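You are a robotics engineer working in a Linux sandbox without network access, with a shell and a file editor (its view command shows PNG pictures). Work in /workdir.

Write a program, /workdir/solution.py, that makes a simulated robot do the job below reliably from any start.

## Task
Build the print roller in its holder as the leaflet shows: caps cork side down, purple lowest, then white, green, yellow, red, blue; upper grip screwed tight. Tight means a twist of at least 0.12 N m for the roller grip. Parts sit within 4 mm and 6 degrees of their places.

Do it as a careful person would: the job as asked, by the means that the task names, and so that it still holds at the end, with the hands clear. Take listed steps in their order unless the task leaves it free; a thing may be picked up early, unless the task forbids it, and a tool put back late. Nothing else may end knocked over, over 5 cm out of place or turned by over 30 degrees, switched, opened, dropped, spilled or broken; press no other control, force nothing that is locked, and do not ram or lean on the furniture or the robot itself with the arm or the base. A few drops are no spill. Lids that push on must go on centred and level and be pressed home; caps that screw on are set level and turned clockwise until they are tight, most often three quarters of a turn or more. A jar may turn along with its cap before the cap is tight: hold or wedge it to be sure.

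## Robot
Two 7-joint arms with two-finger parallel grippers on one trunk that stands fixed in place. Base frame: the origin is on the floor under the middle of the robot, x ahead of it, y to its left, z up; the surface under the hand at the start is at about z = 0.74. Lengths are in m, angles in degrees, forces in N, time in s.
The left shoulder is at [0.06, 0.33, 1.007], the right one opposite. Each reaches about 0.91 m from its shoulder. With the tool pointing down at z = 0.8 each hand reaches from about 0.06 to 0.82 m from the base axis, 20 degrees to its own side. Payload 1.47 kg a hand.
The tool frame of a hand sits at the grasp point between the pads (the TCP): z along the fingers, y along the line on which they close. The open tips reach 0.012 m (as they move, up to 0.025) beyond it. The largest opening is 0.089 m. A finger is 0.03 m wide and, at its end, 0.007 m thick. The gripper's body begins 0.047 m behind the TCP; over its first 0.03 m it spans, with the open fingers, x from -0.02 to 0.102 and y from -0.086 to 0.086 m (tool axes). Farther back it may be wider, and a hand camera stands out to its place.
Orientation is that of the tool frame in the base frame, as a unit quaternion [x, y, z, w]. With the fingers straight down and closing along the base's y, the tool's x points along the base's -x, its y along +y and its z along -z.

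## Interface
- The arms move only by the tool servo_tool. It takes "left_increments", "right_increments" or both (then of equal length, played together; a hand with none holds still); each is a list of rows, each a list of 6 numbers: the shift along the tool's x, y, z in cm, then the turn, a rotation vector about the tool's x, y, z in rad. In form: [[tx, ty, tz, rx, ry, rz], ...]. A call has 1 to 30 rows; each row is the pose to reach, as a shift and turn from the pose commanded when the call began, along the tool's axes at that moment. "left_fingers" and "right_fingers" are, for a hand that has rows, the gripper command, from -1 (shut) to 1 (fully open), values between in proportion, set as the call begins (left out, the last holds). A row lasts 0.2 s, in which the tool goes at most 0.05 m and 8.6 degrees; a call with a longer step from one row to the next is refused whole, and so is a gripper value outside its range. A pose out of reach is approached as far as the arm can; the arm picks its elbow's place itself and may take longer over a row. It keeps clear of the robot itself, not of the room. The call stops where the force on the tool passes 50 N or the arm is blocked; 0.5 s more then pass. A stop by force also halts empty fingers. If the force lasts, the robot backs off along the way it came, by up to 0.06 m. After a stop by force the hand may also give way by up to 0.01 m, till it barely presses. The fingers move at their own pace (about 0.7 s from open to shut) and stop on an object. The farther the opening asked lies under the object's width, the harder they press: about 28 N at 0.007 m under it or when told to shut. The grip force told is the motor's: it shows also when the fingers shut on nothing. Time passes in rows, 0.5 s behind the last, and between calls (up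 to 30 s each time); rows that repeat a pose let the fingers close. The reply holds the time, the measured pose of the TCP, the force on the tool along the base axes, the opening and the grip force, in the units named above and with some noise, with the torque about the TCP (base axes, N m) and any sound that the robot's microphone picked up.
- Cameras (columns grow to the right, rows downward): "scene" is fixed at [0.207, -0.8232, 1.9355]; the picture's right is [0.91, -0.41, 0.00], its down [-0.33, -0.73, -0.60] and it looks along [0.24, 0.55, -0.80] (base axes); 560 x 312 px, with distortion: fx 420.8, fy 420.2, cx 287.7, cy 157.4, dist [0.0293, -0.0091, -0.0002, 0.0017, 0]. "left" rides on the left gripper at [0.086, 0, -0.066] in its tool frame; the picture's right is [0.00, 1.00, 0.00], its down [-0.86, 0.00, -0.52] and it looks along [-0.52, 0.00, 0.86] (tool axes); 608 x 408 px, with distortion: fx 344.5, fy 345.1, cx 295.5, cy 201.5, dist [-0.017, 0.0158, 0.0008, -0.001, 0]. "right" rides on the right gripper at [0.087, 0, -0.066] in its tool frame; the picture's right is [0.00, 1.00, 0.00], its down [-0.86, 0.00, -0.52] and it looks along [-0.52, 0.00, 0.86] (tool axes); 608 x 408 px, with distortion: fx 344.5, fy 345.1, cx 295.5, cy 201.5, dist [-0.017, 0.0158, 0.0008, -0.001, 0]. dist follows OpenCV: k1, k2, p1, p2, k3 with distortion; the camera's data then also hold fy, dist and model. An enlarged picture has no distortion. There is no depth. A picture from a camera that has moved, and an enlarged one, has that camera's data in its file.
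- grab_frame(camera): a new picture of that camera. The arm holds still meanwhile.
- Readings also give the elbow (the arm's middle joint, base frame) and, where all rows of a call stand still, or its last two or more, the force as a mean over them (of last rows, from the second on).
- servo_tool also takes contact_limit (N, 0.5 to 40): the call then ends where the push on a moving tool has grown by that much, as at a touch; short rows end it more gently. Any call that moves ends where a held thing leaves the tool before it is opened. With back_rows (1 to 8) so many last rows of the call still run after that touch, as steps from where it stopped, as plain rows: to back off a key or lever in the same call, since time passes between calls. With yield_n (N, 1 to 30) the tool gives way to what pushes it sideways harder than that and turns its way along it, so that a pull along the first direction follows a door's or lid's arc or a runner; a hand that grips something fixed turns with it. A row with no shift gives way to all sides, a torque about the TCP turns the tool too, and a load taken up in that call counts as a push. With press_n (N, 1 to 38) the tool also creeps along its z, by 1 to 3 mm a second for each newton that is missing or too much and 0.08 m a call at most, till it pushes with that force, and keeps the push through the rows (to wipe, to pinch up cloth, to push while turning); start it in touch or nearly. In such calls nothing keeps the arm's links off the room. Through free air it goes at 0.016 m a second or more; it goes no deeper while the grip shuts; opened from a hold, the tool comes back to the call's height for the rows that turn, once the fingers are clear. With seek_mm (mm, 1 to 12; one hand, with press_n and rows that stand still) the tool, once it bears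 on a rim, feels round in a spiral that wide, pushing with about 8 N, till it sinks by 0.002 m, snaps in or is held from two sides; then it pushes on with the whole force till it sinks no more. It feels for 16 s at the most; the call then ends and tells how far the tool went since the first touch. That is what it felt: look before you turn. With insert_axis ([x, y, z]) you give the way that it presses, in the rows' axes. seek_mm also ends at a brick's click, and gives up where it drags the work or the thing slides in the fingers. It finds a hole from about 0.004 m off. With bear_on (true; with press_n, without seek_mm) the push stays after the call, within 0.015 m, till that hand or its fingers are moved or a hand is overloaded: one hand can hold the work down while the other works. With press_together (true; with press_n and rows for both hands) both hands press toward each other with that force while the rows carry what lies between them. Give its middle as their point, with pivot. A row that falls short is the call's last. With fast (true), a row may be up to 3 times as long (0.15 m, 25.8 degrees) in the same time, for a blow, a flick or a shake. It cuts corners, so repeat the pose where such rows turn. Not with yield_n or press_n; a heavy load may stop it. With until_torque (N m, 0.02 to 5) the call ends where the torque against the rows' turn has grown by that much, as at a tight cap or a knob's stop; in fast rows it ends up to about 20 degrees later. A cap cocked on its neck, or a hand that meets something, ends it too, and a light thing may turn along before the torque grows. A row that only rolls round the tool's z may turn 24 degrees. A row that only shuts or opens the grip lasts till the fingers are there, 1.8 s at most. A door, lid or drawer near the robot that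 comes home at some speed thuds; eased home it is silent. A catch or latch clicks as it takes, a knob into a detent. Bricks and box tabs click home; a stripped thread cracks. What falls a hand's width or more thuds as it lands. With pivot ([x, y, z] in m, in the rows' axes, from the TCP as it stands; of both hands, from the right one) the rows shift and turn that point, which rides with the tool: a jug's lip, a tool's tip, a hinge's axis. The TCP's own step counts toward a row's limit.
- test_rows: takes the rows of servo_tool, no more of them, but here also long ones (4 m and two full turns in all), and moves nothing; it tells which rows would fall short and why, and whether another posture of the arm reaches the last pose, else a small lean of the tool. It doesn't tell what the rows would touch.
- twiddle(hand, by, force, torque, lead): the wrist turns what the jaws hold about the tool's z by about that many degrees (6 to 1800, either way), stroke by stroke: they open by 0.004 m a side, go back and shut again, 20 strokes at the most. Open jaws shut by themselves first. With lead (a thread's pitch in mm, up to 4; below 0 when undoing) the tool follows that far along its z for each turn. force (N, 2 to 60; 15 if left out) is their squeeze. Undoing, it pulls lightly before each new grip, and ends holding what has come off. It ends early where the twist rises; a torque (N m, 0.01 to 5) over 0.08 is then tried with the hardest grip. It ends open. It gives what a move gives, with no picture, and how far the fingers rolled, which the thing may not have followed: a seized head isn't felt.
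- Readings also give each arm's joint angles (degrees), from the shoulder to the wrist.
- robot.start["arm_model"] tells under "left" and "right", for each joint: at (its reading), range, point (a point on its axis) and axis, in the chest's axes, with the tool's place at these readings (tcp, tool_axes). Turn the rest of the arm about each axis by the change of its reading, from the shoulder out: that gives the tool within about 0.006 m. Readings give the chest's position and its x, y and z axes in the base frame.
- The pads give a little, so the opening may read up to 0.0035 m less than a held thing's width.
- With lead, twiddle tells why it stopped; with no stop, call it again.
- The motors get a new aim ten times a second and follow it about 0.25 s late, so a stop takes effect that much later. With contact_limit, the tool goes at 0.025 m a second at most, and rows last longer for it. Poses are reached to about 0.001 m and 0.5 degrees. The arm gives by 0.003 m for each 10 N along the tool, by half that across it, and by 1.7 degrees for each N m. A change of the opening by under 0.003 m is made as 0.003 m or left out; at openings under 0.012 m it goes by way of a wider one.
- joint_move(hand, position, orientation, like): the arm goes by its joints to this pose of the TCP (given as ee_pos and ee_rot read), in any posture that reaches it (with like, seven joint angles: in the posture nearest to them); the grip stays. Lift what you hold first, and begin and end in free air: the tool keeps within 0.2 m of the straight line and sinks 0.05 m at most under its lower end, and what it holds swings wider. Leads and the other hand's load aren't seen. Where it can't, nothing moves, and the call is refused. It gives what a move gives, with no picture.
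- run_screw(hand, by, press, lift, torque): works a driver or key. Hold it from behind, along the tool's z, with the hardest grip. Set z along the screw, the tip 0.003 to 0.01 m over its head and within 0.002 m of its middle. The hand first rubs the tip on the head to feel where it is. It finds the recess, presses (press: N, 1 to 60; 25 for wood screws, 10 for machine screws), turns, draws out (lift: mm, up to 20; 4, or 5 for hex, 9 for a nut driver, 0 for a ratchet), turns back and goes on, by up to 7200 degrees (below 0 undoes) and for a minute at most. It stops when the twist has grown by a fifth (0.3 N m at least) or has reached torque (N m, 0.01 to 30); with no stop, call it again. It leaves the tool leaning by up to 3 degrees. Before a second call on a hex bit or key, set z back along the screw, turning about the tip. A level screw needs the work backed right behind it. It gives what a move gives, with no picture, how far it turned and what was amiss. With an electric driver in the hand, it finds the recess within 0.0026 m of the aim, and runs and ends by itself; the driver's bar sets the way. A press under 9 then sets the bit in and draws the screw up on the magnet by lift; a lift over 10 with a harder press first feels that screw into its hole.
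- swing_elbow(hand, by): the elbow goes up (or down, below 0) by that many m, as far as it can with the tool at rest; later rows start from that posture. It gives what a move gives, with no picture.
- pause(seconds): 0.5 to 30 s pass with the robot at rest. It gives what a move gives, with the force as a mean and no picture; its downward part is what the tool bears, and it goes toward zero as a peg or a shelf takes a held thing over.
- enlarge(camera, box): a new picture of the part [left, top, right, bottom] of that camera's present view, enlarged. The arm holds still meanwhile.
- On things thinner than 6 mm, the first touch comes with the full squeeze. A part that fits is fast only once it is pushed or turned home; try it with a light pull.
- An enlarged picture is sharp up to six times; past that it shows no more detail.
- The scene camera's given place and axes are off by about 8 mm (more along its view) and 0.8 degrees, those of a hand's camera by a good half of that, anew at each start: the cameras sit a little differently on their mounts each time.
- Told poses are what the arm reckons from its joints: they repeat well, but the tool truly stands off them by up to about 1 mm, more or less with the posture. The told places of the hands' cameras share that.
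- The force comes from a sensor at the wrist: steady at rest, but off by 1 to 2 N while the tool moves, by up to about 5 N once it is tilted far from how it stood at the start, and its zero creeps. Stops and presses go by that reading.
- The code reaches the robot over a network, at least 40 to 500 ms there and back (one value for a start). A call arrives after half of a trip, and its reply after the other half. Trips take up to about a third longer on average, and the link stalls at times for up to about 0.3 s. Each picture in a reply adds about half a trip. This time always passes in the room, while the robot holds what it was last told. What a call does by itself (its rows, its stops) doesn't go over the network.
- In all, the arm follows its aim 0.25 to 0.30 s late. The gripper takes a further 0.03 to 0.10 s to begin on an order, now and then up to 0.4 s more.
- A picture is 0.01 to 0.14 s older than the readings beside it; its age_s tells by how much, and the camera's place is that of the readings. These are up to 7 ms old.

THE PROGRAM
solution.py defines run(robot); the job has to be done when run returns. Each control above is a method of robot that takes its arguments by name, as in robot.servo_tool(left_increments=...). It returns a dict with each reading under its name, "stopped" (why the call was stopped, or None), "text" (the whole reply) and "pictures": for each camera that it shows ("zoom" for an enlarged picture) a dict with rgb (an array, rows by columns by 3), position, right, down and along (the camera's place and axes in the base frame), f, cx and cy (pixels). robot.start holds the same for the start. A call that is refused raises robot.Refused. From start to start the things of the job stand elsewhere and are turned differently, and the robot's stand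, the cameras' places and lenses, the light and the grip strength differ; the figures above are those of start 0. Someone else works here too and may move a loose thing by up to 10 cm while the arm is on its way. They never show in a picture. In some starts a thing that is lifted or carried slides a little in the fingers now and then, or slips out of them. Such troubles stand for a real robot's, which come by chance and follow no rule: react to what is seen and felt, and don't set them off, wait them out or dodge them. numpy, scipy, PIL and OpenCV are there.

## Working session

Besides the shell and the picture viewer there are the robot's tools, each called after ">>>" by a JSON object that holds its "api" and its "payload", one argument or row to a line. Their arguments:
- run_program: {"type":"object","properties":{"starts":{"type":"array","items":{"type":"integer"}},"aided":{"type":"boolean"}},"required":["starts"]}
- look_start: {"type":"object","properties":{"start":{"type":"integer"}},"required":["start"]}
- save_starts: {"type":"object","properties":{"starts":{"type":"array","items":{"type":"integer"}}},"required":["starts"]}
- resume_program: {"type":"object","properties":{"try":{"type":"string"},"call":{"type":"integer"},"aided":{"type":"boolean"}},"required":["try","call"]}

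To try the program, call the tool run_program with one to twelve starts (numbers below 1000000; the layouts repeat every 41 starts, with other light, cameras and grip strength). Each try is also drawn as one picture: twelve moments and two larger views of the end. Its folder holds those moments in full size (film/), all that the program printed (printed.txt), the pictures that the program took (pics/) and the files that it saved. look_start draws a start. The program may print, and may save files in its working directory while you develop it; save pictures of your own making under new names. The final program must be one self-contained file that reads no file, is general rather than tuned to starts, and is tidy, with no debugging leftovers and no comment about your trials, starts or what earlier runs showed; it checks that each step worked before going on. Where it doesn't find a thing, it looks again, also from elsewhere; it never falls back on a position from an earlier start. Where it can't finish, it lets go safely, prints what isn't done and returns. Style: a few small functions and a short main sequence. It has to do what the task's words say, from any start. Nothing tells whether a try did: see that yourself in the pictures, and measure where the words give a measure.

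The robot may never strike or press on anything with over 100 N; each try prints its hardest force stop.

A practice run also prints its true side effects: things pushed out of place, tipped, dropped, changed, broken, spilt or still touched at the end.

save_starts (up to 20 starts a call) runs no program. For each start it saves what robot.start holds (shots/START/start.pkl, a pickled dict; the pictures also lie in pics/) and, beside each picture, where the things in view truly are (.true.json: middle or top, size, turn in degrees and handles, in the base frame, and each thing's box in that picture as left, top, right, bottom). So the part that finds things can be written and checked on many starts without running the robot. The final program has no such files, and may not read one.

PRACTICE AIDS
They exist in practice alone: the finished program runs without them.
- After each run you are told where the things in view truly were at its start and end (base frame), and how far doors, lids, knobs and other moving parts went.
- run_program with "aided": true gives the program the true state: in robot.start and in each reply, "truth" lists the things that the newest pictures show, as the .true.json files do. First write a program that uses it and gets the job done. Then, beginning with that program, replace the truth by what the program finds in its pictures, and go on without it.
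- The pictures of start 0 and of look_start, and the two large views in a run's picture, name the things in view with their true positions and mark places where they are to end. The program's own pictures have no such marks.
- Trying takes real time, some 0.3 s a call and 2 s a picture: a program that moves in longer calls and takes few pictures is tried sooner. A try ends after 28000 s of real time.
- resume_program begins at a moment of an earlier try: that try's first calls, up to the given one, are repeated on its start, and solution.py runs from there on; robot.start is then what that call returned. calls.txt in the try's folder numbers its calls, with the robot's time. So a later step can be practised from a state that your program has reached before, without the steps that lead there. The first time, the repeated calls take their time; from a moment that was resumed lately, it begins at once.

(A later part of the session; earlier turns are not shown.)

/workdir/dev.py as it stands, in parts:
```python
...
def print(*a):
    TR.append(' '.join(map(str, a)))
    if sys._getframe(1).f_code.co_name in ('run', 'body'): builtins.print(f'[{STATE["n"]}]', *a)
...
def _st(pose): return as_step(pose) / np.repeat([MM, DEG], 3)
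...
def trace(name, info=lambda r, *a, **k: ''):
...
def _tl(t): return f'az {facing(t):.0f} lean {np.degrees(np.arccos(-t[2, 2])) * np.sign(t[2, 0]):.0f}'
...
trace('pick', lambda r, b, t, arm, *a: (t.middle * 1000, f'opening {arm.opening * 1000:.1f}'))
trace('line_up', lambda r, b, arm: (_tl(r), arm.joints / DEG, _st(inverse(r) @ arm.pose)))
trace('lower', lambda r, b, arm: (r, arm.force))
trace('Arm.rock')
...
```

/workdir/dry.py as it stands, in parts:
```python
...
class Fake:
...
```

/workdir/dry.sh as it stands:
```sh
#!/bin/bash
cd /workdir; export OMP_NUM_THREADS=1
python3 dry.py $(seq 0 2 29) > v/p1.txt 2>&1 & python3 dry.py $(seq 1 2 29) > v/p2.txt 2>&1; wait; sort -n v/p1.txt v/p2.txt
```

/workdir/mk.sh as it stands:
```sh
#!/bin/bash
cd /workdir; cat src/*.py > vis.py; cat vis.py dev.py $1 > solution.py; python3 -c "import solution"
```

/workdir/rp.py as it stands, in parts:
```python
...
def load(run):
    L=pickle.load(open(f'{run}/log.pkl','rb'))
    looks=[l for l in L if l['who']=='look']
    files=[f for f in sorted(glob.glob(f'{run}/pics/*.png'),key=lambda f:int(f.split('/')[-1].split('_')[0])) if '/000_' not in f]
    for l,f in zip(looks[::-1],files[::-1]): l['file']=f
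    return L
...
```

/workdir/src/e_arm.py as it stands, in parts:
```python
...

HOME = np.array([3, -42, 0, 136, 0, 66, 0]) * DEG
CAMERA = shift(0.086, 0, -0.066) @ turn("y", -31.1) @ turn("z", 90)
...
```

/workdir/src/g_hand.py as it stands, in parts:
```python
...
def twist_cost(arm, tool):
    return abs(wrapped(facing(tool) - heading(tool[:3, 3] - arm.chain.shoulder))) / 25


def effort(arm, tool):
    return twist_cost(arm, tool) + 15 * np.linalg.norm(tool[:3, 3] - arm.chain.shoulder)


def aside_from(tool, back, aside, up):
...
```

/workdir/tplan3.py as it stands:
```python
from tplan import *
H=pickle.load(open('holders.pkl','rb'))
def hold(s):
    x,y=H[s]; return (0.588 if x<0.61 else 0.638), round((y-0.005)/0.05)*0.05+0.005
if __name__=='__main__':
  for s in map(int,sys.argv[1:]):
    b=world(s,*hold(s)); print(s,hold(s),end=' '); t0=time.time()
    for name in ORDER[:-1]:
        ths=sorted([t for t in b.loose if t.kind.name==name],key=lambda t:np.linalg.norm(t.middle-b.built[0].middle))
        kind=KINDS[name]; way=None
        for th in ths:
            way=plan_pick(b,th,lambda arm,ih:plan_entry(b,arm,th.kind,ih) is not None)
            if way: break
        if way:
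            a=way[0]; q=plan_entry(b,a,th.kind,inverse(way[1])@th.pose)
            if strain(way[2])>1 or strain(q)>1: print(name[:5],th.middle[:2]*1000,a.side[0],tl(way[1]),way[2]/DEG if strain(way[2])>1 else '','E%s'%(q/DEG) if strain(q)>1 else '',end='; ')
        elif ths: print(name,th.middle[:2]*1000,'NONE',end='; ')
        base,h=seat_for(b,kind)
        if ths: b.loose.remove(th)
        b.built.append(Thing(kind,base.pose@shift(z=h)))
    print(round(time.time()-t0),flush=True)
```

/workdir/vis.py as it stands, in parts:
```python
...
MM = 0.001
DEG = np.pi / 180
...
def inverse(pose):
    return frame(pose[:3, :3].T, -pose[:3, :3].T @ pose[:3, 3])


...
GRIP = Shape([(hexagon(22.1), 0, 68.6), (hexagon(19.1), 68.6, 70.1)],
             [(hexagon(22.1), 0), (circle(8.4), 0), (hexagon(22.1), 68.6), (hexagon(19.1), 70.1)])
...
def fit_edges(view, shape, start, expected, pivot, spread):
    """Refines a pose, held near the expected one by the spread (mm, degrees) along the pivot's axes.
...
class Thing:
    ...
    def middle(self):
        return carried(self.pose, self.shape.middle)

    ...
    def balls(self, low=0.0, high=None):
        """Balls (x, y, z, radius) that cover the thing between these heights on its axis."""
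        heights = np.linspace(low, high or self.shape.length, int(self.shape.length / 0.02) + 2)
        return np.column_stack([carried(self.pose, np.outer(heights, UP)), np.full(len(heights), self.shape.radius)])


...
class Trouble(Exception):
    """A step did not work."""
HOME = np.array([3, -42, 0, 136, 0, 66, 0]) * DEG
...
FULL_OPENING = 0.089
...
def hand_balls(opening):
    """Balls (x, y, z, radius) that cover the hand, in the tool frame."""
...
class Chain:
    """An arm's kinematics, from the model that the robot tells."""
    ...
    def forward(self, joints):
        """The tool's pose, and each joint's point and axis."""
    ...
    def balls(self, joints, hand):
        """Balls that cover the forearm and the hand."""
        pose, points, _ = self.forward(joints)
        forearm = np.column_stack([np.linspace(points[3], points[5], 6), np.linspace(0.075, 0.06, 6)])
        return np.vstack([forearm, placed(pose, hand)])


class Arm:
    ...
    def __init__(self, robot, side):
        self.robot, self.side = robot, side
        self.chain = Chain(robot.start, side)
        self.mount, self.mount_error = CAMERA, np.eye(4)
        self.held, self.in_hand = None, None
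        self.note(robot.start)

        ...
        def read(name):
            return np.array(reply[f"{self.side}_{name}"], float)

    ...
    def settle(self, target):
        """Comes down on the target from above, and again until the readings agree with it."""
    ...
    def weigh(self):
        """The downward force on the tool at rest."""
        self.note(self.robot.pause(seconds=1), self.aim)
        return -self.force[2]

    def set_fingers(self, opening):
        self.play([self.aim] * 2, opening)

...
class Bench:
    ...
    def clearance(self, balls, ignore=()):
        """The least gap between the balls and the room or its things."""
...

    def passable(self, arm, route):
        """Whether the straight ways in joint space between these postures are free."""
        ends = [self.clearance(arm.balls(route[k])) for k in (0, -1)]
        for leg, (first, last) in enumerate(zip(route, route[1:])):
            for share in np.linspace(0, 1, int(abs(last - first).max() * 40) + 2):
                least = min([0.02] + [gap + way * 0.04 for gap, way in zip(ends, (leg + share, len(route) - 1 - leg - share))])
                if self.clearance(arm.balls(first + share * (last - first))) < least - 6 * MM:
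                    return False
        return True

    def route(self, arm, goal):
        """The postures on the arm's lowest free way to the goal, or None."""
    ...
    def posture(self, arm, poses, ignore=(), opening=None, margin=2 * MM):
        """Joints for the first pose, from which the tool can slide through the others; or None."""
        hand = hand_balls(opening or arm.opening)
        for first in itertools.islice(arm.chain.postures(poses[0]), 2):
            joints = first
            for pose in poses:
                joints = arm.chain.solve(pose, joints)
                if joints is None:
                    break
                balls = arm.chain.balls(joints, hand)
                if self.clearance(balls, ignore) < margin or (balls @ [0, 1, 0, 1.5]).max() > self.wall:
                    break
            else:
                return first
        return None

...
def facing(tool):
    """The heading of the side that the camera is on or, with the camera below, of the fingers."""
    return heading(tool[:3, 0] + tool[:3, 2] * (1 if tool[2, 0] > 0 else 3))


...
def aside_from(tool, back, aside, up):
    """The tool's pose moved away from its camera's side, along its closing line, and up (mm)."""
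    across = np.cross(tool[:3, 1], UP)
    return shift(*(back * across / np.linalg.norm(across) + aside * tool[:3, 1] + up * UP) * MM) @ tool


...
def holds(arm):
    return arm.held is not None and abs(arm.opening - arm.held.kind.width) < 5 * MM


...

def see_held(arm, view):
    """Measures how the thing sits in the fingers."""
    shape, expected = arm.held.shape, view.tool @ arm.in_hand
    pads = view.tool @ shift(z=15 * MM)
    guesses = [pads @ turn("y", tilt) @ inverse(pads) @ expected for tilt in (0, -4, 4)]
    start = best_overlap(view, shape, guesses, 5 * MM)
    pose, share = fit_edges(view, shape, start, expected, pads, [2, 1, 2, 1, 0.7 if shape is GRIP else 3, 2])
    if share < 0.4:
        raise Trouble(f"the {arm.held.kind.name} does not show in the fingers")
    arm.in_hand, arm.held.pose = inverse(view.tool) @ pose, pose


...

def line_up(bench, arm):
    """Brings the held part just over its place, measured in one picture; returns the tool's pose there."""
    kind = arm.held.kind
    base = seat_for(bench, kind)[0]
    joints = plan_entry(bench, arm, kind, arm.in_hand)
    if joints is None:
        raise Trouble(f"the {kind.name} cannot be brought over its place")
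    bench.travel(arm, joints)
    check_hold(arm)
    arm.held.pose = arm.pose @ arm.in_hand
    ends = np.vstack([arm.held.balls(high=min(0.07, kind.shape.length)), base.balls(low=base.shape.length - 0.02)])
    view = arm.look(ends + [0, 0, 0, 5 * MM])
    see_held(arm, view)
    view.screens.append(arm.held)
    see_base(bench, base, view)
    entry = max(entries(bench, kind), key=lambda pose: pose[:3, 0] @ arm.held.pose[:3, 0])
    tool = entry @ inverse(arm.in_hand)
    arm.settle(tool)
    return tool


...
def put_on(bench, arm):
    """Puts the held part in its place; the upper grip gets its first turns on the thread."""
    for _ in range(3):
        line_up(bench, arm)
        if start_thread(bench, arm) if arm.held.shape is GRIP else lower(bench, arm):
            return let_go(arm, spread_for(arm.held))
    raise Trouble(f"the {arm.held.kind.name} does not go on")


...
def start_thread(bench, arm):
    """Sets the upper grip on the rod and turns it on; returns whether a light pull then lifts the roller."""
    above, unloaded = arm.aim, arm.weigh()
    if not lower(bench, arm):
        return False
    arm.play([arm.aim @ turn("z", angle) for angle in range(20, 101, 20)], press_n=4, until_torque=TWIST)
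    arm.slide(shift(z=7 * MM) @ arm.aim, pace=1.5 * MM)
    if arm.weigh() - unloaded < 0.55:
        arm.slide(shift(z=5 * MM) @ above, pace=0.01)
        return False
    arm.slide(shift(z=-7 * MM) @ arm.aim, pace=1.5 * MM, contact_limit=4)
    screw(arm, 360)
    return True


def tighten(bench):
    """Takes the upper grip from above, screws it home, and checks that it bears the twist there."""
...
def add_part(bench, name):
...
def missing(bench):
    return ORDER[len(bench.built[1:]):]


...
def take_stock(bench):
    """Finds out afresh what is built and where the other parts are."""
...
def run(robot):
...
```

```bash
cd /workdir && python3 - <<'E'
import re
p='src/g_hand.py'; s=open(p).read()
s=s.replace('''    """Measures how the thing sits in the fingers."""
''','''    """Measures how the thing sits in the fingers; returns whether it shows there.

    The upper grip is seen end on, which tells little of its distance, so that is kept as it was grasped."""
''')
s=s.replace('''    pose, share = fit_edges(view, shape, start, expected, pads, [2, 1, 2, 1, 0.7 if shape is GRIP else 3, 2])
    if share < 0.4:
        raise Trouble(f"the {arm.held.kind.name} does not show in the fingers")
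    arm.in_hand, arm.held.pose = inverse(view.tool) @ pose, pose
''','''    spread = [0.2, 1, 0.3, 1, 0.7, 2] if shape is GRIP else [2, 1, 2, 1, 3, 2]
    pose, share = fit_edges(view, shape, start, expected, pads, spread)
    if share > 0.4:
        arm.in_hand, arm.held.pose = inverse(view.tool) @ pose, pose
    return share > 0.4
''')
s=s.replace('''def line_up(bench, arm):
    """Brings the held part just over its place, measured in one picture; returns the tool's pose there."""
''','''def line_up(bench, arm, back):
    """Brings the held part just over its place, measured in one picture, and so many mm back from there."""
''')
s=s.replace('''    see_held(arm, view)
    view.screens.append(arm.held)
''','''    if not see_held(arm, view):
        raise Trouble(f"the {kind.name} does not show in the fingers")
    view.screens.append(arm.held)
''')
s=s.replace('''    tool = entry @ inverse(arm.in_hand)
    arm.settle(tool)
    return tool
''','''    arm.settle(aside_from(entry @ inverse(arm.in_hand), back, 0, 0))
''')
s=s.replace('''    for _ in range(3):
        line_up(bench, arm)
''','''    for back in (0, 1.5, -1.5):
        line_up(bench, arm, back)
''')
s=s.replace("if arm.weigh() - unloaded < 0.55:","if arm.weigh() - unloaded < 0.75:")
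open(p,'w').write(s)

p='src/f_bench.py'; s=open(p).read()
s=s.replace('''    def passable(self, arm, route):
        """Whether the straight ways in joint space between these postures are free."""
        ends = [self.clearance(arm.balls(route[k])) for k in (0, -1)]
''','''    def room(self, arm, balls, ignore=()):
        """The clearance of an arm's balls, also from the other arm where that waits."""
        other = next(other for other in self.arms if other is not arm).waiting
        between = np.linalg.norm(balls[:, None, :3] - other[:, :3], axis=2) - balls[:, 3:] - other[:, 3]
        return min(self.clearance(balls, ignore), between.min() - 0.01)

    def passable(self, arm, route):
        """Whether the straight ways in joint space between these postures are free."""
        ends = [self.room(arm, arm.balls(route[k])) for k in (0, -1)]
''')
s=s.replace("if self.clearance(arm.balls(first + share * (last - first))) < least - 6 * MM:","if self.room(arm, arm.balls(first + share * (last - first))) < least - 6 * MM:")
s=s.replace("if self.clearance(balls, ignore) < margin or (balls @","if self.room(arm, balls, ignore) < margin or (balls @")
open(p,'w').write(s)

p='src/e_arm.py'; s=open(p).read()
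s=s.replace('''        self.held, self.in_hand = None, None
''','''        self.waiting = self.chain.balls(HOME, hand_balls(FULL_OPENING))
        self.held, self.in_hand = None, None
''')
open(p,'w').write(s)
p='dev.py'; s=open(p).read()
s=s.replace("trace('line_up', lambda r, b, arm: (_tl(r), arm.joints / DEG, _st(inverse(r) @ arm.pose)))","trace('line_up', lambda r, b, arm, back: (back, _tl(arm.aim), arm.joints / DEG, _st(inverse(arm.aim) @ arm.pose), 'z %.1f' % (arm.pose[2, 3] * 1000)))")
s=s.replace("trace('lower', lambda r, b, arm: (r, arm.force))","trace('lower', lambda r, b, arm: (r, arm.force, 'z %.1f' % (arm.pose[2, 3] * 1000)))")
open(p,'w').write(s)
E
./mk.sh; cat dry.py; python3 - <<'E'
import sys; sys.path.insert(0,'/workdir')
from vis import *
import pickle
st=pickle.load(open('/workdir/shots/0/start.pkl','rb'))
c=Chain(st,'left'); np.set_printoptions(precision=3,suppress=True)
print(c.forward(HOME)[0], c.forward(HOME)[1])
E
```

```text
# kinematic dry run of the whole job: true poses instead of pictures
import vis, pickle, sys, time, types, random
from vis import *
from tplan3 import world, hold
np.set_printoptions(precision=0,suppress=True,linewidth=200)
def scatter(w,n):
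    rng=np.random.default_rng(n); hx,hy=w.built[0].pose[:2,3]
    for t in w.loose:
        if t.shape in (AXLE,REST,BOTTLE_CAP): continue
        for _ in range(50):
            c=shift(*t.middle); a=rng.uniform(0,6.28); r=rng.uniform(0,0.1)
            new=Thing(t.kind,shift(r*np.cos(a),r*np.sin(a))@c@turn('z',rng.uniform(0,360))@inverse(c)@t.pose)
            pts=new.balls()[:,:3]
            if min(o.distance(pts).min() for o in w.loose+w.built if o is not t)>t.shape.radius+0.025 and pts[:,0].min()>0.33 and pts[:,1].max()<w.wall-0.07 and (pts[:,0].max()<hx+0.16 or (pts[:,1].min()>hy+0.24 and pts[:,0].max()<0.9)):
                t.pose=new.pose; break
class Fake:
    class Refused(Exception): pass
    def __init__(s,n):
        s.start=pickle.load(open(f'shots/{n%30}/start.pkl','rb')); s.w=world(n%30,*hold(n%30)); n>=30 and scatter(s.w,n); s.n=0; s.notes=[]
        s.ch={k:Chain(s.start,k) for k in('left','right')}; s.q={k:np.array(s.start[k+'_joint angles'])*DEG for k in s.ch}
        s.aim={k:s.ch[k].forward(s.q[k])[0] for k in s.ch}; s.op={k:0.089 for k in s.ch}
    def reply(s,stopped=None):
        s.n+=1; r=dict(stopped=stopped)
        for k in s.ch:
            p=s.ch[k].forward(s.q[k])[0]
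            r.update({k+'_ee_pos':p[:3,3],k+'_ee_rot':Rotation.from_matrix(p[:3,:3]).as_quat(),k+'_joint angles':s.q[k]/DEG,k+'_opening':s.op[k],k+'_ft_force':np.zeros(3),k+'_moment':np.zeros(3)})
        return r
    def pause(s,seconds): return s.reply()
    def twiddle(s,**k): return s.reply('twist')
    def joint_move(s,hand,position,orientation,like):
        s.q[hand]=np.array(like)*DEG; s.aim[hand]=s.ch[hand].forward(s.q[hand])[0]; return s.reply()
    def servo_tool(s,**kw):
        for k in s.ch:
            if k+'_fingers' in kw:
                w=(kw[k+'_fingers']+1)/2*0.089; s.op[k]=w+0.009 if w<s.op[k]-0.02 and w<0.035 else w
            A=s.aim[k]
            for row in kw.get(k+'_increments',[]):
                T=A@nudge(np.array(row)/[100,100,100,1,1,1]); q=s.ch[k].solve(T,s.q[k])
                if q is None: s.notes.append('short:'+sys._getframe(3).f_code.co_name)
                else: s.q[k]=q
                s.aim[k]=T
        return s.reply('torque' if 'until_torque' in kw else None)
dummy=types.SimpleNamespace(screens=[])
Arm.look=lambda s,*a,**k: types.SimpleNamespace(screens=[])
def cal(bench,arm):
    next(bench.views_from(arm,SURVEY)); h=arm.robot.w.built[0]; top=carried(h.pose,HOLDER.length*UP); n=0
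    for aside, lean in ((-45, 12), (45, 12), (35, 50), (0, 31), (-35, 50)):
        tool = leaning(heading(top - arm.chain.shoulder) + aside, lean)
        eye = top - (tool @ CAMERA)[:3, :3] @ [0, -0.03, 0.26]
        joints = bench.posture(arm, [shift(*eye - (tool @ CAMERA)[:3, 3]) @ tool])
        if joints is not None: bench.travel(arm,joints); n+=1
    if n<4: arm.robot.notes.append(f'cal {n}')
    bench.built=[h]
vis.calibrate=cal
def survey(b,names):
    w=b.arms[0].robot.w
    for places in (SURVEY+b.sought,WIDER_SURVEY):
        n=sum(1 for a in b.arms for v in b.views_from(a,places))
        if n<len(places): b.arms[0].robot.notes.append(f'views {n}/{len(places)}')
        b.floor,b.foot,b.wall=TABLE,w.foot,min(w.wall,0.68); b.loose=w.loose=[t for t in w.loose if t.middle[2]<0.81]
    for name in set(names):
        for k in range(names.count(name)-sum(t.kind.name==name for t in b.loose)):
            b.loose.append(Thing(KINDS[name],shift(0.44,-0.42+0.07*k,TABLE)@KINDS[name].stances[0].pose))
Bench.survey=survey
vis.fit_resting=lambda v,shape,pose,*a:(pose,1.0)
def see_held(arm,view): arm.held.pose=arm.pose@arm.in_hand
vis.see_held=see_held; vis.see_base=lambda *a:None
def rise_of(bench,part):
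    ways = [turn("z", aside)[:3, :3] @ [-0.14, 0, 0.2] for aside in (0, -35, 35)]
    bench.look_at(part.balls(high=min(part.shape.length, 0.08)) + [0, 0, 0, 12 * MM], ways); 
    return 0.001 if sys._getframe(2).f_code.co_name!='take_stock' else None
vis.rise_of=rise_of
def find_hole(bench,grip):
    axis = grip.pose[:3, 2]
    ways = [0.17 * UP + 0.16 * carried(turn("z", end + aside), axis) for aside in (0, -25, 25, -45, 45) for end in (0, 180)]
    bench.look_at(grip.balls() + [0, 0, 0, 12 * MM], [0.22 * UP] if abs(axis[2]) > 0.7 else ways)
    if not hasattr(grip,'seen') and random.random()<.5: grip.pose=grip.pose@shift(z=GRIP.length) @ turn("x", 180)
    grip.seen=1
vis.find_hole=find_hole
def where():
    b=sys._getframe(2).f_locals.get('bench'); return f' @{missing(b)[:1]} {np.array(b.sought)*1000}'
def weigh(a): a.k=getattr(a,'k',0)+1; return a.k
Arm.weigh=weigh
if __name__=='__main__':
  for n in map(int,sys.argv[1:]):
    r=Fake(n); out=[]; vis.print=lambda s:(out.append(s[:70]+where()),); t=time.time(); run(r)
    print(n,r.n,round(time.time()-t),sorted(set(r.notes)),[o for o in out[:1] if 'is built' not in o],'OK' if 'is built' in out[-1] else 'FAIL',flush=True)
[[ 0.938 -0.052  0.342  0.405]
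 [-0.049 -0.999 -0.018  0.312]
 [ 0.342  0.    -0.94   1.107]
 [ 0.     0.     0.     1.   ]] [[ 0.06   0.33   1.007]
 [ 0.06   0.33   1.007]
 [-0.136  0.34   1.225]
 [-0.097  0.338  1.26 ]
 [ 0.25   0.32   1.313]
 [ 0.25   0.32   1.313]
 [ 0.354  0.314  1.248]]
```

```bash
cd /workdir && sed -i 's/^def see_held(arm,view): arm.held.pose=arm.pose@arm.in_hand/def see_held(arm,view): arm.held.pose=arm.pose@arm.in_hand; return True/' dry.py && time ./dry.sh; cat > b_rest.py <<'E'
def body(bench, robot):
    for k in range(5):
        try:
            if k: take_stock(bench)
            for name in missing(bench)[:LIMIT - len(bench.built)]:
                add_part(bench, name)
            if not missing(bench): tighten(bench)
            print('fine'); return
        except Trouble as t:
            print('Setback', t)
LIMIT = 16
E
grep -h "== upper grip" runs/026_start{9,12,14}/trace.txt
```

```text
0 300 7 [] [] OK
1 311 7 [] [] OK
2 300 6 [] [] OK
3 307 7 [] [] OK
4 309 7 [] [] OK
5 311 7 [] [] OK
6 312 8 [] [] OK
7 307 7 [] [] OK
8 307 6 [] [] OK
9 345 12 [] ["Setback: the left arm has no free way. @['upper grip'] [[ 690. -206.]]"] OK
10 323 11 [] [] OK
11 325 9 [] [] OK
12 316 8 [] [] OK
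13 307 8 [] [] OK
14 302 5 ['views 7/8'] [] OK
15 326 8 [] [] OK
16 308 8 [] [] OK
17 146 4 [] ["Setback: the right arm has no free way. @['white cap'] [[428. 367.]]"] FAIL
18 308 8 [] [] OK
19 338 8 [] ["Setback: the right arm has no free way. @['yellow cap'] [[423. 380.]]"] OK
20 322 9 [] [] OK
21 311 8 [] [] OK
22 320 9 [] [] OK
23 309 6 [] [] OK
24 322 9 [] [] OK
25 306 6 [] [] OK
26 309 8 [] [] OK
27 304 7 [] [] OK
28 304 6 [] [] OK
29 322 9 [] [] OK
== upper grip at call 366
== upper grip at call 480
== upper grip at call 347
== upper grip at call 468
== upper grip at call 548
== upper grip at call 646
== upper grip at call 738
== upper grip at call 828
== upper grip at call 322
== upper grip at call 421
== upper grip at call 506
== upper grip at call 546
== upper grip at call 586
== upper grip at call 626
== upper grip at call 650
== upper grip at call 690
== upper grip at call 730
== upper grip at call 770
== upper grip at call 810
== upper grip at call 850
real	1m55.970s
user	3m49.761s
sys	0m0.156s
```

```bash
cd /workdir && cat > t13.py <<'E'
import dry,sys,vis
from dry import *
_pp=vis.plan_pick
def pp(b,t,c):
    r=_pp(b,t,c)
    if r and (r[0].side=='right')==(t.middle[1]>0) and abs(t.middle[1])>0.15: print('  cross',t.kind.name,t.middle*1000,r[0].side,round(facing(r[1])),round(np.degrees(np.arccos(-r[1][2,2]))),r[2]/DEG,'holder',b.built[0].middle*1000)
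    return r
vis.plan_pick=pp
_tr=Bench.travel
def tr(b,arm,goal):
    try: return _tr(b,arm,goal)
    except Trouble:
        print('  noway',arm.side,arm.joints/DEG,goal/DEG,arm.pose[:3,3]*1000,arm.chain.forward(goal)[0][:3,3]*1000,[round(b.room(arm,arm.balls(q))*1000) for q in (arm.joints,goal)],[round(b.clearance(arm.balls(q))*1000) for q in (arm.joints,goal)]); raise
Bench.travel=tr
for n in map(int,sys.argv[1:]):
    r=Fake(n); out=[]; vis.print=lambda s:(out.append(s[:70]),); run(r); print(n,out[-1])
E
python3 t13.py 9 17 19 | uniq | head -40
```

```text
  cross yellow cap [423. 234. 746.] right 60 40 [ 51.  32.   6. 120.  -2. -11.  -3.] holder [588. -45. 763.]
  noway left [ 63.  51.  -9.  82. -85.  33. 120.] [  3. -42.   0. 136.   0.  66.   0.] [ 544. -241.  813.] [ 405.  312. 1107.] [58, 102] [58, 102]
  noway right [  3. -42.   0. 136.   0.  66.   0.] [  9.  41.   3.  83.  -2.  56. -25.] [ 405. -312. 1107.] [ 684. -210.  822.] [350, 37] [350, 37]
9 The roller is built and its upper grip is tight.
  cross white cap [428. 367. 746.] right 60 40 [ 61.  49.  -0.  87. -12.   4.  13.] holder [588.  55. 763.]
  noway right [ 61.  53.   1.  80. -12.   7.  12.] [ 26.   7.   7. 121.  -5.  12.   4.] [426. 363. 820.] [ 584.    5. 1001.] [30, 26] [30, 26]
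  noway right [ 61.  53.   1.  80. -12.   7.  12.] [ 22.  10.   6. 161.   2. -31.  -2.] [426. 363. 820.] [ 456. -122.  820.] [30, 30] [30, 30]
17 Not done: putting the white cap on, putting the cork ring on, putting 
  cross yellow cap [423. 385. 746.] right 60 40 [ 62.  51.  -0.  83. -14.   6.  15.] holder [588. 155. 763.]
  noway right [ 62.  56.   1.  75. -13.   9.  14.] [ 41.  18.   3. 102. -42.  32.  62.] [421. 381. 820.] [ 568.  109. 1001.] [30, 24] [30, 24]
19 The roller is built and its upper grip is tight.
```

```bash
cd /workdir && cat mont.py | head -20; python3 - <<'E'
import cv2,numpy as np
ims=[cv2.imread(f'/workdir/shots/{n}/pics/000_scene.png') for n in (0,5,14,17)]
ims=[cv2.resize(i,(560,312)) for i in ims]
cv2.imwrite('/workdir/v/sc.png',np.vstack([np.hstack(ims[:2]),np.hstack(ims[2:])]))
E
```

```text
import sys, cv2, numpy as np
def mont(files, out, cols=3, scale=1.0):
    ims=[cv2.imread(f) if isinstance(f,str) else f for f in files]
    ims=[cv2.resize(i,None,fx=scale,fy=scale,interpolation=cv2.INTER_CUBIC if scale>1 else cv2.INTER_AREA) for i in ims]
    h=max(i.shape[0] for i in ims); w=max(i.shape[1] for i in ims)
    rows=(len(ims)+cols-1)//cols
    M=np.zeros((rows*h,cols*w,3),np.uint8)
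    for k,i in enumerate(ims):
        M[k//cols*h:k//cols*h+i.shape[0],k%cols*w:k%cols*w+i.shape[1]]=i
    cv2.imwrite(out,M)
if __name__=='__main__':
    mont(sys.argv[4:],sys.argv[1],int(sys.argv[2]),float(sys.argv[3]))
```

View /workdir/v/sc.png

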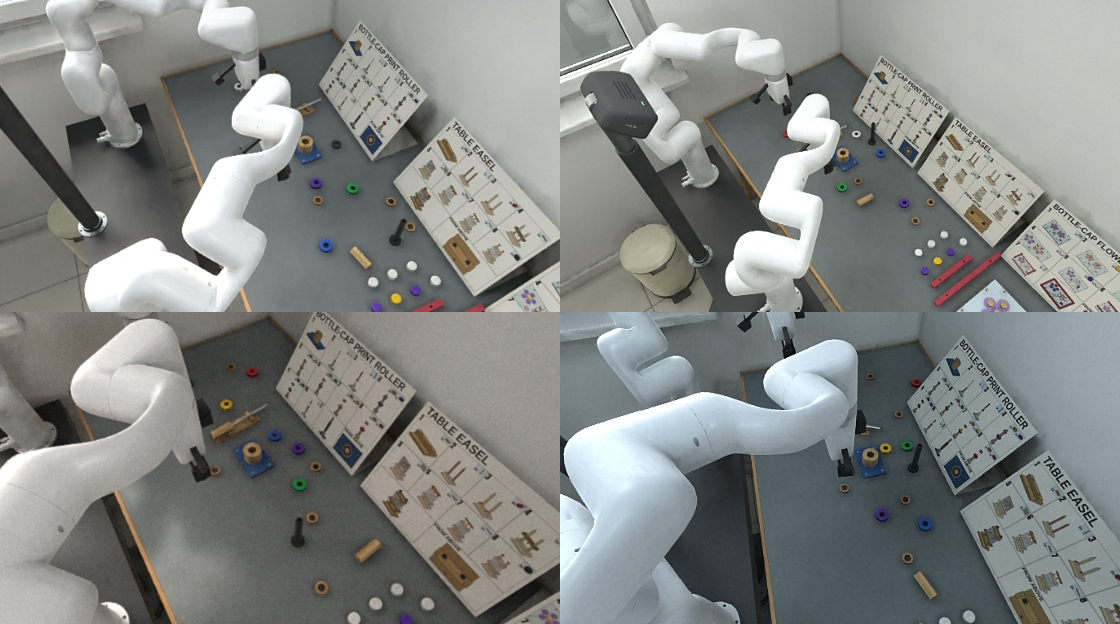

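```bash
cd /workdir && sed -i 's/^HOME = np.array(\[3, -42, 0, 136, 0, 66, 0\]) \* DEG/HOME = np.array([3, -42, 0, 110, 0, 75, 0]) * DEG/' src/e_arm.py && python3 - <<'E'
p='/workdir/src/g_hand.py'; s=open(p).read()
s=s.replace('''def effort(arm, tool):
    return twist_cost(arm, tool) + 15 * np.linalg.norm(tool[:3, 3] - arm.chain.shoulder)
''','''def effort(arm, tool):
    across = max(0, -tool[1, 3] * np.sign(arm.chain.shoulder[1]) - 0.15)
    return twist_cost(arm, tool) + 15 * np.linalg.norm(tool[:3, 3] - arm.chain.shoulder) + 30 * across
''')
open(p,'w').write(s)
E
./mk.sh && python3 t13.py 9 17 19 11 | uniq | head -40; time ./dry.sh | grep -v '\[\] \[\] OK'
```

```text
9 The roller is built and its upper grip is tight.
17 The roller is built and its upper grip is tight.
19 The roller is built and its upper grip is tight.
11 The roller is built and its upper grip is tight.
14 318 9 ['views 7/8'] [] OK
real	2m14.264s
user	4m19.526s
sys	0m0.153s
```

```bash
cd /workdir && cat > x_fault.py <<'E'

FAULTS = ['axle', 'core', 'upper grip/lying', 'upper grip/upright']
_check = check_hold
def check_hold(arm):
    name = arm.held.kind.name
    if name == 'upper grip': name += '/upright' if arm.in_hand[2, 2] < -0.98 else '/lying'
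    if name in FAULTS and holds(arm):
        FAULTS.remove(name); print('FAULT', name)
        arm.set_fingers(arm.opening + 0.012); arm.set_fingers(0.0)
    _check(arm)
E
./mk.sh x_fault.py
```

```text
(no output)
```

>>> {"api": "run_program", "payload": {
  "starts": [16,17,18,19]
}}

```text
start 16: the program ran to its end; ended at 1565 s after 517 calls; force stops 0; side effects: none; picture: runs/028_start16/film.png
truly, at the start (base frame, m): roller axle middle [0.644, 0.208, 0.763], turned -167.0 degrees; roller core middle [0.461, 0.083, 0.804], turned 37.0 degrees; violet print cap middle [0.542, -0.304, 0.746], turned -48.0 degrees; cork ring middle [0.538, -0.085, 0.744], turned 50.0 degrees; white print cap middle [0.774, 0.319, 0.746], turned -161.0 degrees; cork ring middle [0.552, 0.295, 0.744], turned 81.0 degrees; green print cap middle [0.663, 0.059, 0.746], turned -46.0 degrees; cork ring middle [0.718, -0.175, 0.744], turned -63.0 degrees; yellow print cap middle [0.464, 0.212, 0.746], turned 162.0 degrees; cork ring middle [0.643, -0.052, 0.744], turned -153.0 degrees; red print cap middle [0.602, 0.467, 0.746], turned 151.0 degrees; cork ring middle [0.56, -0.228, 0.744], turned -141.0 degrees; blue print cap middle [0.696, -0.262, 0.746], turned 66.0 degrees; end disc middle [0.693, 0.315, 0.744], turned 130.0 degrees; roller grip middle [0.736, 0.094, 0.751], turned 71.0 degrees; axle rest middle [0.625, 0.204, 0.749], turned -77.0 degrees
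truly, at the end (base frame, m): roller axle middle [0.699, 0.067, 0.776], turned -170.0 degrees; roller core middle [0.461, 0.083, 0.804], turned 37.0 degrees; violet print cap middle [0.542, -0.304, 0.746], turned -48.0 degrees; cork ring middle [0.538, -0.085, 0.744], turned 50.0 degrees; white print cap middle [0.774, 0.319, 0.746], turned -161.0 degrees; cork ring middle [0.552, 0.295, 0.744], turned 81.0 degrees; green print cap middle [0.663, 0.059, 0.746], turned -46.0 degrees; cork ring middle [0.718, -0.175, 0.744], turned -63.0 degrees; yellow print cap middle [0.464, 0.212, 0.746], turned 162.0 degrees; cork ring middle [0.643, -0.052, 0.744], turned -153.0 degrees; red print cap middle [0.602, 0.467, 0.746], turned 151.0 degrees; cork ring middle [0.56, -0.228, 0.744], turned -141.0 degrees; blue print cap middle [0.696, -0.262, 0.746], turned 66.0 degrees; end disc middle [0.693, 0.315, 0.744], turned 130.0 degrees; roller grip middle [0.736, 0.094, 0.751], turned 9.0 degrees
[63] Setback: the axle is not in the fingers.
[112] Setback: the axle is not in its place.
[151] Setback: the axle is not in sight.
[191] Setback: the axle is not in sight.
[231] Setback: the axle is not in sight.
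[271] Setback: the axle is not in sight.
[311] Setback: the axle is not in sight.
[351] Setback: the axle is not in sight.
[391] Setback: the axle is not in sight.
[431] Setback: the axle is not in sight.
[471] Setback: the axle is not in sight.
[511] Setback: the axle is not in sight.
[517] Not done: putting the axle on, putting the core on, putting the purple cap on, putting the cork ring on, putting the white cap on, putting the cork ring on, putting the green cap on, putting the cork ring on, putting the yellow cap on, putting the cork ring on, putting the red cap on, putting the cork ring on, putting the blue cap on, putting the end disc on, putting the upper grip on, tightening the upper grip.

start 17: the program ran to its end; ended at 1153 s after 569 calls; force stops 1, the hardest at 50 N; side effects: none; picture: runs/028_start17/film.png
truly, at the start (base frame, m): roller axle middle [0.577, 0.214, 0.763], turned 153.0 degrees; roller core middle [0.721, -0.008, 0.804], turned 97.0 degrees; violet print cap middle [0.565, -0.145, 0.746], turned -43.0 degrees; cork ring middle [0.479, -0.024, 0.744], turned -99.0 degrees; white print cap middle [0.428, 0.367, 0.746], turned 118.0 degrees; cork ring middle [0.715, 0.455, 0.744], turned -15.0 degrees; green print cap middle [0.732, 0.081, 0.746], turned 36.0 degrees; cork ring middle [0.653, -0.115, 0.744], turned -133.0 degrees; yellow print cap middle [0.657, 0.09, 0.746], turned -60.0 degrees; cork ring middle [0.756, 0.229, 0.744], turned -43.0 degrees; red print cap middle [0.881, 0.369, 0.746], turned 11.0 degrees; cork ring middle [0.593, -0.291, 0.744], turned -9.0 degrees; blue print cap middle [0.679, -0.208, 0.746], turned -85.0 degrees; end disc middle [0.512, 0.036, 0.744], turned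 2.0 degrees; roller grip middle [0.612, -0.372, 0.751], turned -74.0 degrees; axle rest middle [0.559, 0.223, 0.749], turned -117.0 degrees
truly, at the end (base frame, m): roller axle middle [0.589, 0.055, 0.853], turned 26.0 degrees; roller core middle [0.589, 0.055, 0.882], turned 147.0 degrees; violet print cap middle [0.589, 0.055, 0.832], turned -33.0 degrees; white print cap middle [0.589, 0.055, 0.852], turned 86.0 degrees; green print cap middle [0.589, 0.055, 0.871], turned 27.0 degrees; yellow print cap middle [0.589, 0.055, 0.891], turned 25.0 degrees; red print cap middle [0.589, 0.056, 0.911], turned -33.0 degrees; blue print cap middle [0.589, 0.056, 0.931], turned -93.0 degrees; end disc middle [0.589, 0.055, 0.941], turned 24.0 degrees; roller grip middle [0.589, 0.055, 0.982], turned -114.0 degrees
[66] Setback: the axle is not in the fingers.
[133] Setback: the core is not in the fingers.
[434] Setback: the upper grip is not in the fingers.
[490] Setback: the upper grip does not show in the fingers.
[566] The roller is built and its upper grip is tight.

start 18: the program ran to its end; ended at 1216 s after 595 calls; force stops 0; side effects: none; picture: runs/028_start18/film.png
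truly, at the start (base frame, m): roller axle middle [0.618, 0.196, 0.763], turned -168.0 degrees; roller core middle [0.728, -0.222, 0.804], turned 67.0 degrees; violet print cap middle [0.552, -0.054, 0.746], turned 127.0 degrees; cork ring middle [0.502, 0.037, 0.744], turned -142.0 degrees; white print cap middle [0.712, -0.006, 0.746], turned -165.0 degrees; cork ring middle [0.473, 0.229, 0.744], turned 142.0 degrees; green print cap middle [0.542, -0.27, 0.746], turned -93.0 degrees; cork ring middle [0.597, -0.379, 0.744], turned 98.0 degrees; yellow print cap middle [0.688, 0.3, 0.746], turned -166.0 degrees; cork ring middle [0.69, 0.388, 0.744], turned 131.0 degrees; red print cap middle [0.655, 0.104, 0.746], turned -38.0 degrees; cork ring middle [0.444, 0.115, 0.744], turned 146.0 degrees; blue print cap middle [0.672, -0.286, 0.746], turned -178.0 degrees; end disc middle [0.769, 0.473, 0.744], turned -4.0 degrees; roller grip middle [0.608, -0.14, 0.751], turned -85.0 degrees; axle rest middle [0.599, 0.192, 0.749], turned -78.0 degrees
truly, at the end (base frame, m): roller axle middle [0.589, 0.055, 0.853], turned -34.0 degrees; roller core middle [0.589, 0.055, 0.882], turned 82.0 degrees; violet print cap middle [0.59, 0.055, 0.832], turned 142.0 degrees; white print cap middle [0.589, 0.055, 0.852], turned -158.0 degrees; green print cap middle [0.589, 0.055, 0.871], turned -38.0 degrees; yellow print cap middle [0.589, 0.055, 0.891], turned 142.0 degrees; red print cap middle [0.589, 0.055, 0.911], turned 23.0 degrees; blue print cap middle [0.589, 0.055, 0.931], turned -157.0 degrees; end disc middle [0.589, 0.055, 0.941], turned -37.0 degrees; roller grip middle [0.589, 0.055, 0.982], turned -113.0 degrees
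[61] Setback: the axle is not in the fingers.
[126] Setback: the core is not in the fingers.
[413] Setback: the end disc is not where it was.
[465] Setback: the upper grip is not in the fingers.
[519] Setback: the upper grip does not show in the fingers.
[593] The roller is built and its upper grip is tight.

start 19: the program ran to its end; ended at 1110 s after 391 calls; force stops 0; side effects: none; picture: runs/028_start19/film.png
truly, at the start (base frame, m): roller axle middle [0.664, 0.332, 0.763], turned -172.0 degrees; roller core middle [0.593, 0.031, 0.804], turned -12.0 degrees; violet print cap middle [0.458, 0.109, 0.746], turned 18.0 degrees; cork ring middle [0.551, -0.174, 0.744], turned -134.0 degrees; white print cap middle [0.699, 0.205, 0.746], turned -6.0 degrees; cork ring middle [0.609, 0.594, 0.744], turned -92.0 degrees; green print cap middle [0.69, -0.294, 0.746], turned 29.0 degrees; cork ring middle [0.629, -0.061, 0.744], turned 55.0 degrees; yellow print cap middle [0.423, 0.385, 0.746], turned -103.0 degrees; cork ring middle [0.449, 0.19, 0.744], turned 127.0 degrees; red print cap middle [0.671, 0.127, 0.746], turned 98.0 degrees; cork ring middle [0.728, 0.099, 0.744], turned -177.0 degrees; blue print cap middle [0.616, -0.257, 0.746], turned -75.0 degrees; end disc middle [0.649, 0.427, 0.744], turned 158.0 degrees; roller grip middle [0.709, -0.051, 0.751], turned -72.0 degrees; white bottle cap middle [0.559, -0.369, 0.746], turned 77.0 degrees
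truly, at the end (base frame, m): roller axle middle [0.68, 0.298, 0.751], turned -66.0 degrees; roller core middle [0.593, 0.031, 0.804], turned -12.0 degrees; violet print cap middle [0.458, 0.109, 0.746], turned 18.0 degrees; cork ring middle [0.551, -0.174, 0.744], turned -134.0 degrees; white print cap middle [0.699, 0.205, 0.746], turned -6.0 degrees; cork ring middle [0.609, 0.594, 0.744], turned -92.0 degrees; green print cap middle [0.69, -0.294, 0.746], turned 29.0 degrees; cork ring middle [0.629, -0.061, 0.744], turned 55.0 degrees; yellow print cap middle [0.423, 0.385, 0.746], turned -103.0 degrees; cork ring middle [0.449, 0.19, 0.744], turned 127.0 degrees; red print cap middle [0.671, 0.127, 0.746], turned 98.0 degrees; cork ring middle [0.728, 0.099, 0.744], turned -177.0 degrees; blue print cap middle [0.616, -0.257, 0.746], turned -75.0 degrees; end disc middle [0.649, 0.427, 0.744], turned 158.0 degrees; roller grip middle [0.709, -0.051, 0.751], turned -72.0 degrees
[55] Setback: the axle is not in the fingers.
[85] Setback: the fingers touched something beside the axle.
[115] Setback: the fingers touched something beside the axle.
[145] Setback: the fingers touched something beside the axle.
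[175] Setback: the fingers touched something beside the axle.
[205] Setback: the fingers touched something beside the axle.
[235] Setback: the fingers touched something beside the axle.
[265] Setback: the fingers touched something beside the axle.
[295] Setback: the fingers touched something beside the axle.
[325] Setback: the fingers touched something beside the axle.
[355] Setback: the fingers touched something beside the axle.
[385] Setback: the fingers touched something beside the axle.
[391] Not done: putting the axle on, putting the core on, putting the purple cap on, putting the cork ring on, putting the white cap on, putting the cork ring on, putting the green cap on, putting the cork ring on, putting the yellow cap on, putting the cork ring on, putting the red cap on, putting the cork ring on, putting the blue cap on, putting the end disc on, putting the upper grip on, tightening the upper grip.
```

```bash
cd /workdir; for s in 16 19; do echo "### $s"; awk '/== axle/{p=1} p' runs/028_start$s/trace.txt | cut -c1-220 | head -42; done
```

```text
### 16
== axle at call 53
plan_pick [53-53] t=100 cpu=0.1 ('axle', ('left', 'az 13 lean -15', array([ 8.9, 40.6,  2. , 79.4,  4.7, 73.9, 21.4])))
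   fit pick #57 share 0.83 [ 0.1  0.   0.1 -0.1  0.2 -0.2]
FAULT axle
pick [53-63] RAISED Trouble('the axle is not in the fingers')
Setback: the axle is not in the fingers.
   fit rise_of #71 share 0.97 [-1.1 -0.6 -0.8 -0.1 -0.1 -0. ]
   fit rise_of #71 share 0.17 [-1.4 -0.8 -2.2  1.  -1.8 -0. ]
rise_of [67-71] t=161 cpu=0.5 ('axle', None)
Bench.survey [71-86] t=184 cpu=30.8 axle r(0.624,0.203|0.66) axle(0.651,0.207|0.53) core(0.462,0.083|0.66) upper (0.737,0.092|0.67) purple(0.544,-0.305|0.83) white (0.774,0.318|0.74) green (0.664,0.058|0.78) yellow(0.464
== axle at call 86
plan_pick [86-86] t=184 cpu=0.1 ('axle', ('left', 'az 13 lean -15', array([ 8.9, 42.1,  2. , 76.8,  4.7, 75. , 21.4])))
   fit pick #90 share 0.85 [ 0.2 -0.2 -0.1 -0.1  0.1  0. ]
pick [86-94] t=230 cpu=0.2 (array([650.8, 206.5, 762.9]), 'opening 8.2')
   fit see_held #98 share 0.51 [-1.2  0.7 -1.   0.2  2.3 -0.7]
   fit see_base #98 share 0.94 [-2.5 -1.1  0.   0.   0.  -0.1]
line_up [94-100] t=241 cpu=0.3 (0, 'az 29 lean 73', array([ 43. ,  28. ,   7.3, 113.1, -89.1,  72.7, 138.1]), array([ 0.3, -0.4,  0.1, -0.2, -0. ,  0.2]), 'z 896.7')
  ! 101 servo_tool stopped in row 6 (left hand): the force on the tool changed by as much as was asked; the c []
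Arm.rock [101-102] t=247 cpu=0.0 
  ! 103 servo_tool stopped in row 4 (left hand): the force on the tool changed by as much as was asked; the c []
Arm.rock [103-104] t=253 cpu=0.0 
  ! 106 servo_tool stopped in row 3 (left hand): the force on the tool changed by as much as was asked; the c []
lower [100-106] t=256 cpu=0.0 (True, array([1.2, 0.7, 0.5]), 'z 892.7')
   fit rise_of #112 share 0.90 [ 1.1  0.4 -0.8 -0.1 -0.1  0.1]
   fit rise_of #112 share 0.18 [-0.5  0.1 -1.7  0.2 -0.9  1.5]
rise_of [108-112] t=271 cpu=0.5 ('axle', None)
Setback: the axle is not in its place.
   fit rise_of #118 share 0.91 [ 1.1  0.4 -0.9 -0.1 -0.1  0.1]
   fit rise_of #118 share 0.19 [-0.7  0.1 -1.4 -0.5 -0.6  0.7]
rise_of [116-118] t=280 cpu=0.2 ('axle', None)
Bench.survey [118-151] t=366 cpu=106.5 axle r(0.625,0.203|0.80) core(0.461,0.082|0.66) upper (0.736,0.092|0.56) purple(0.544,-0.305|0.87) white (0.774,0.318|0.73) green (0.663,0.058|0.51) yellow(0.464,0.210|0.77) red ca(
== axle at call 151
Setback: the axle is not in sight.
   fit rise_of #157 share 0.30 [ 0.7  0.9  0.3  1.8  0.2 -0. ]
   fit rise_of #157 share 0.21 [-1.1  1.1 -4.3 -1.3 -1.5  0.4]
rise_of [155-157] t=407 cpu=0.3 ('axle', None)
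Bench.survey [157-191] t=492 cpu=110.3 axle r(0.625,0.203|0.80) core(0.462,0.082|0.68) upper (0.736,0.093|0.57) purple(0.543,-0.304|0.85) white (0.774,0.318|0.68) green (0.663,0.058|0.51) yellow(0.464,0.210|0.76) red ca(
== axle at call 191
Setback: the axle is not in sight.
   fit rise_of #197 share 0.29 [0.8 0.8 0.2 1.9 0.1 0.1]
   fit rise_of #197 share 0.27 [-1.3  1.  -4.2 -1.5 -1.6  4.4]
rise_of [195-197] t=532 cpu=0.3 ('axle', None)
### 19
== axle at call 45
plan_pick [45-45] t=93 cpu=0.1 ('axle', ('left', 'az 8 lean -15', array([-0.7, 42.7,  0. , 75.5,  1.9, 76.6,  6.6])))
   fit pick #49 share 0.91 [ 0.4 -0.4  0.5 -0.1  0.3 -0.3]
FAULT axle
pick [45-55] RAISED Trouble('the axle is not in the fingers')
Setback: the axle is not in the fingers.
   fit rise_of #63 share 0.99 [ 0.3  0.5 -0.7  0.  -0.2 -0.2]
   fit rise_of #63 share 0.37 [ 0.2  0.4  0.4 -0.2  0.4 -0.5]
rise_of [59-63] t=156 cpu=0.4 ('axle', None)
Bench.survey [63-78] t=184 cpu=31.0 axle r(0.655,0.331|0.84) axle(0.680,0.296|0.49) core(0.594,0.028|0.71) upper (0.711,-0.053|0.67) purple(0.458,0.108|0.77) white (0.701,0.205|0.77) green (0.692,-0.295|0.86) yellow(0.42
== axle at call 78
plan_pick [78-78] t=184 cpu=0.1 ('axle', ('left', 'az 24 lean -15', array([ 1.2, 46.3,  0.7, 71.4,  6.1, 76. , 23.3])))
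   fit pick #82 share 0.73 [-0.2 -0.6  0.2  0.  -0.  -0.3]
  ! 84 servo_tool stopped in row 8 (left hand): the force on the tool changed by as much as was asked; the c []
pick [78-85] RAISED Trouble('the fingers touched something beside the axle')
Setback: the fingers touched something beside the axle.
   fit rise_of #93 share 0.98 [ 0.2  0.4 -0.8 -0.  -0.2 -0.3]
   fit rise_of #93 share 0.38 [ 0.2  0.1  0.4 -0.2  0.3 -3. ]
rise_of [89-93] t=244 cpu=0.4 ('axle', None)
Bench.survey [93-108] t=270 cpu=32.8 axle r(0.653,0.330|0.85) axle(0.680,0.296|0.48) core(0.592,0.030|0.66) upper (0.710,-0.054|0.68) purple(0.458,0.108|0.81) white (0.701,0.205|0.77) green (0.691,-0.296|0.83) yellow(0.4
== axle at call 108
plan_pick [108-108] t=270 cpu=0.1 ('axle', ('left', 'az 24 lean -15', array([ 1.2, 46.3,  0.7, 71.4,  6.1, 76. , 23.3])))
   fit pick #112 share 0.75 [-0.1 -0.6  0.2  0.  -0.  -0.3]
  ! 114 servo_tool stopped in row 8 (left hand): the force on the tool changed by as much as was asked; the c []
pick [108-115] RAISED Trouble('the fingers touched something beside the axle')
Setback: the fingers touched something beside the axle.
   fit rise_of #123 share 0.99 [ 0.2  0.2 -0.7 -0.  -0.2 -0.2]
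   fit rise_of #123 share 0.38 [ 0.2 -0.   0.7 -0.1  0.2 -2.9]
rise_of [119-123] t=329 cpu=0.4 ('axle', None)
Bench.survey [123-138] t=357 cpu=33.3 axle r(0.654,0.330|0.85) axle(0.680,0.296|0.47) core(0.593,0.030|0.68) upper (0.710,-0.055|0.68) purple(0.458,0.108|0.80) white (0.700,0.203|0.78) green (0.692,-0.296|0.81) yellow(0.
== axle at call 138
plan_pick [138-138] t=357 cpu=0.1 ('axle', ('left', 'az 24 lean -15', array([ 1.2, 46.4,  0.7, 71.2,  6.1, 76.1, 23.2])))
   fit pick #142 share 0.77 [-0.  -0.1  0.1  0.  -0.1 -0.1]
  ! 144 servo_tool stopped in row 8 (left hand): the force on the tool changed by as much as was asked; the c []
pick [138-145] RAISED Trouble('the fingers touched something beside the axle')
Setback: the fingers touched something beside the axle.
   fit rise_of #153 share 0.99 [ 0.3  0.5 -0.9  0.  -0.2 -0.3]
   fit rise_of #153 share 0.37 [ 0.2  0.3  0.4 -0.3  0.3 -1.8]
rise_of [149-153] t=418 cpu=0.4 ('axle', None)
Bench.survey [153-168] t=444 cpu=34.8 axle r(0.653,0.330|0.85) axle(0.680,0.296|0.47) core(0.593,0.030|0.68) upper (0.710,-0.054|0.69) purple(0.458,0.108|0.79) white (0.701,0.205|0.75) green (0.691,-0.297|0.82) yellow(0.
== axle at call 168
plan_pick [168-168] t=444 cpu=0.1 ('axle', ('left', 'az 24 lean -15', array([ 1.1, 46.5,  0.7, 71.1,  6.1, 76.1, 23.1])))
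```

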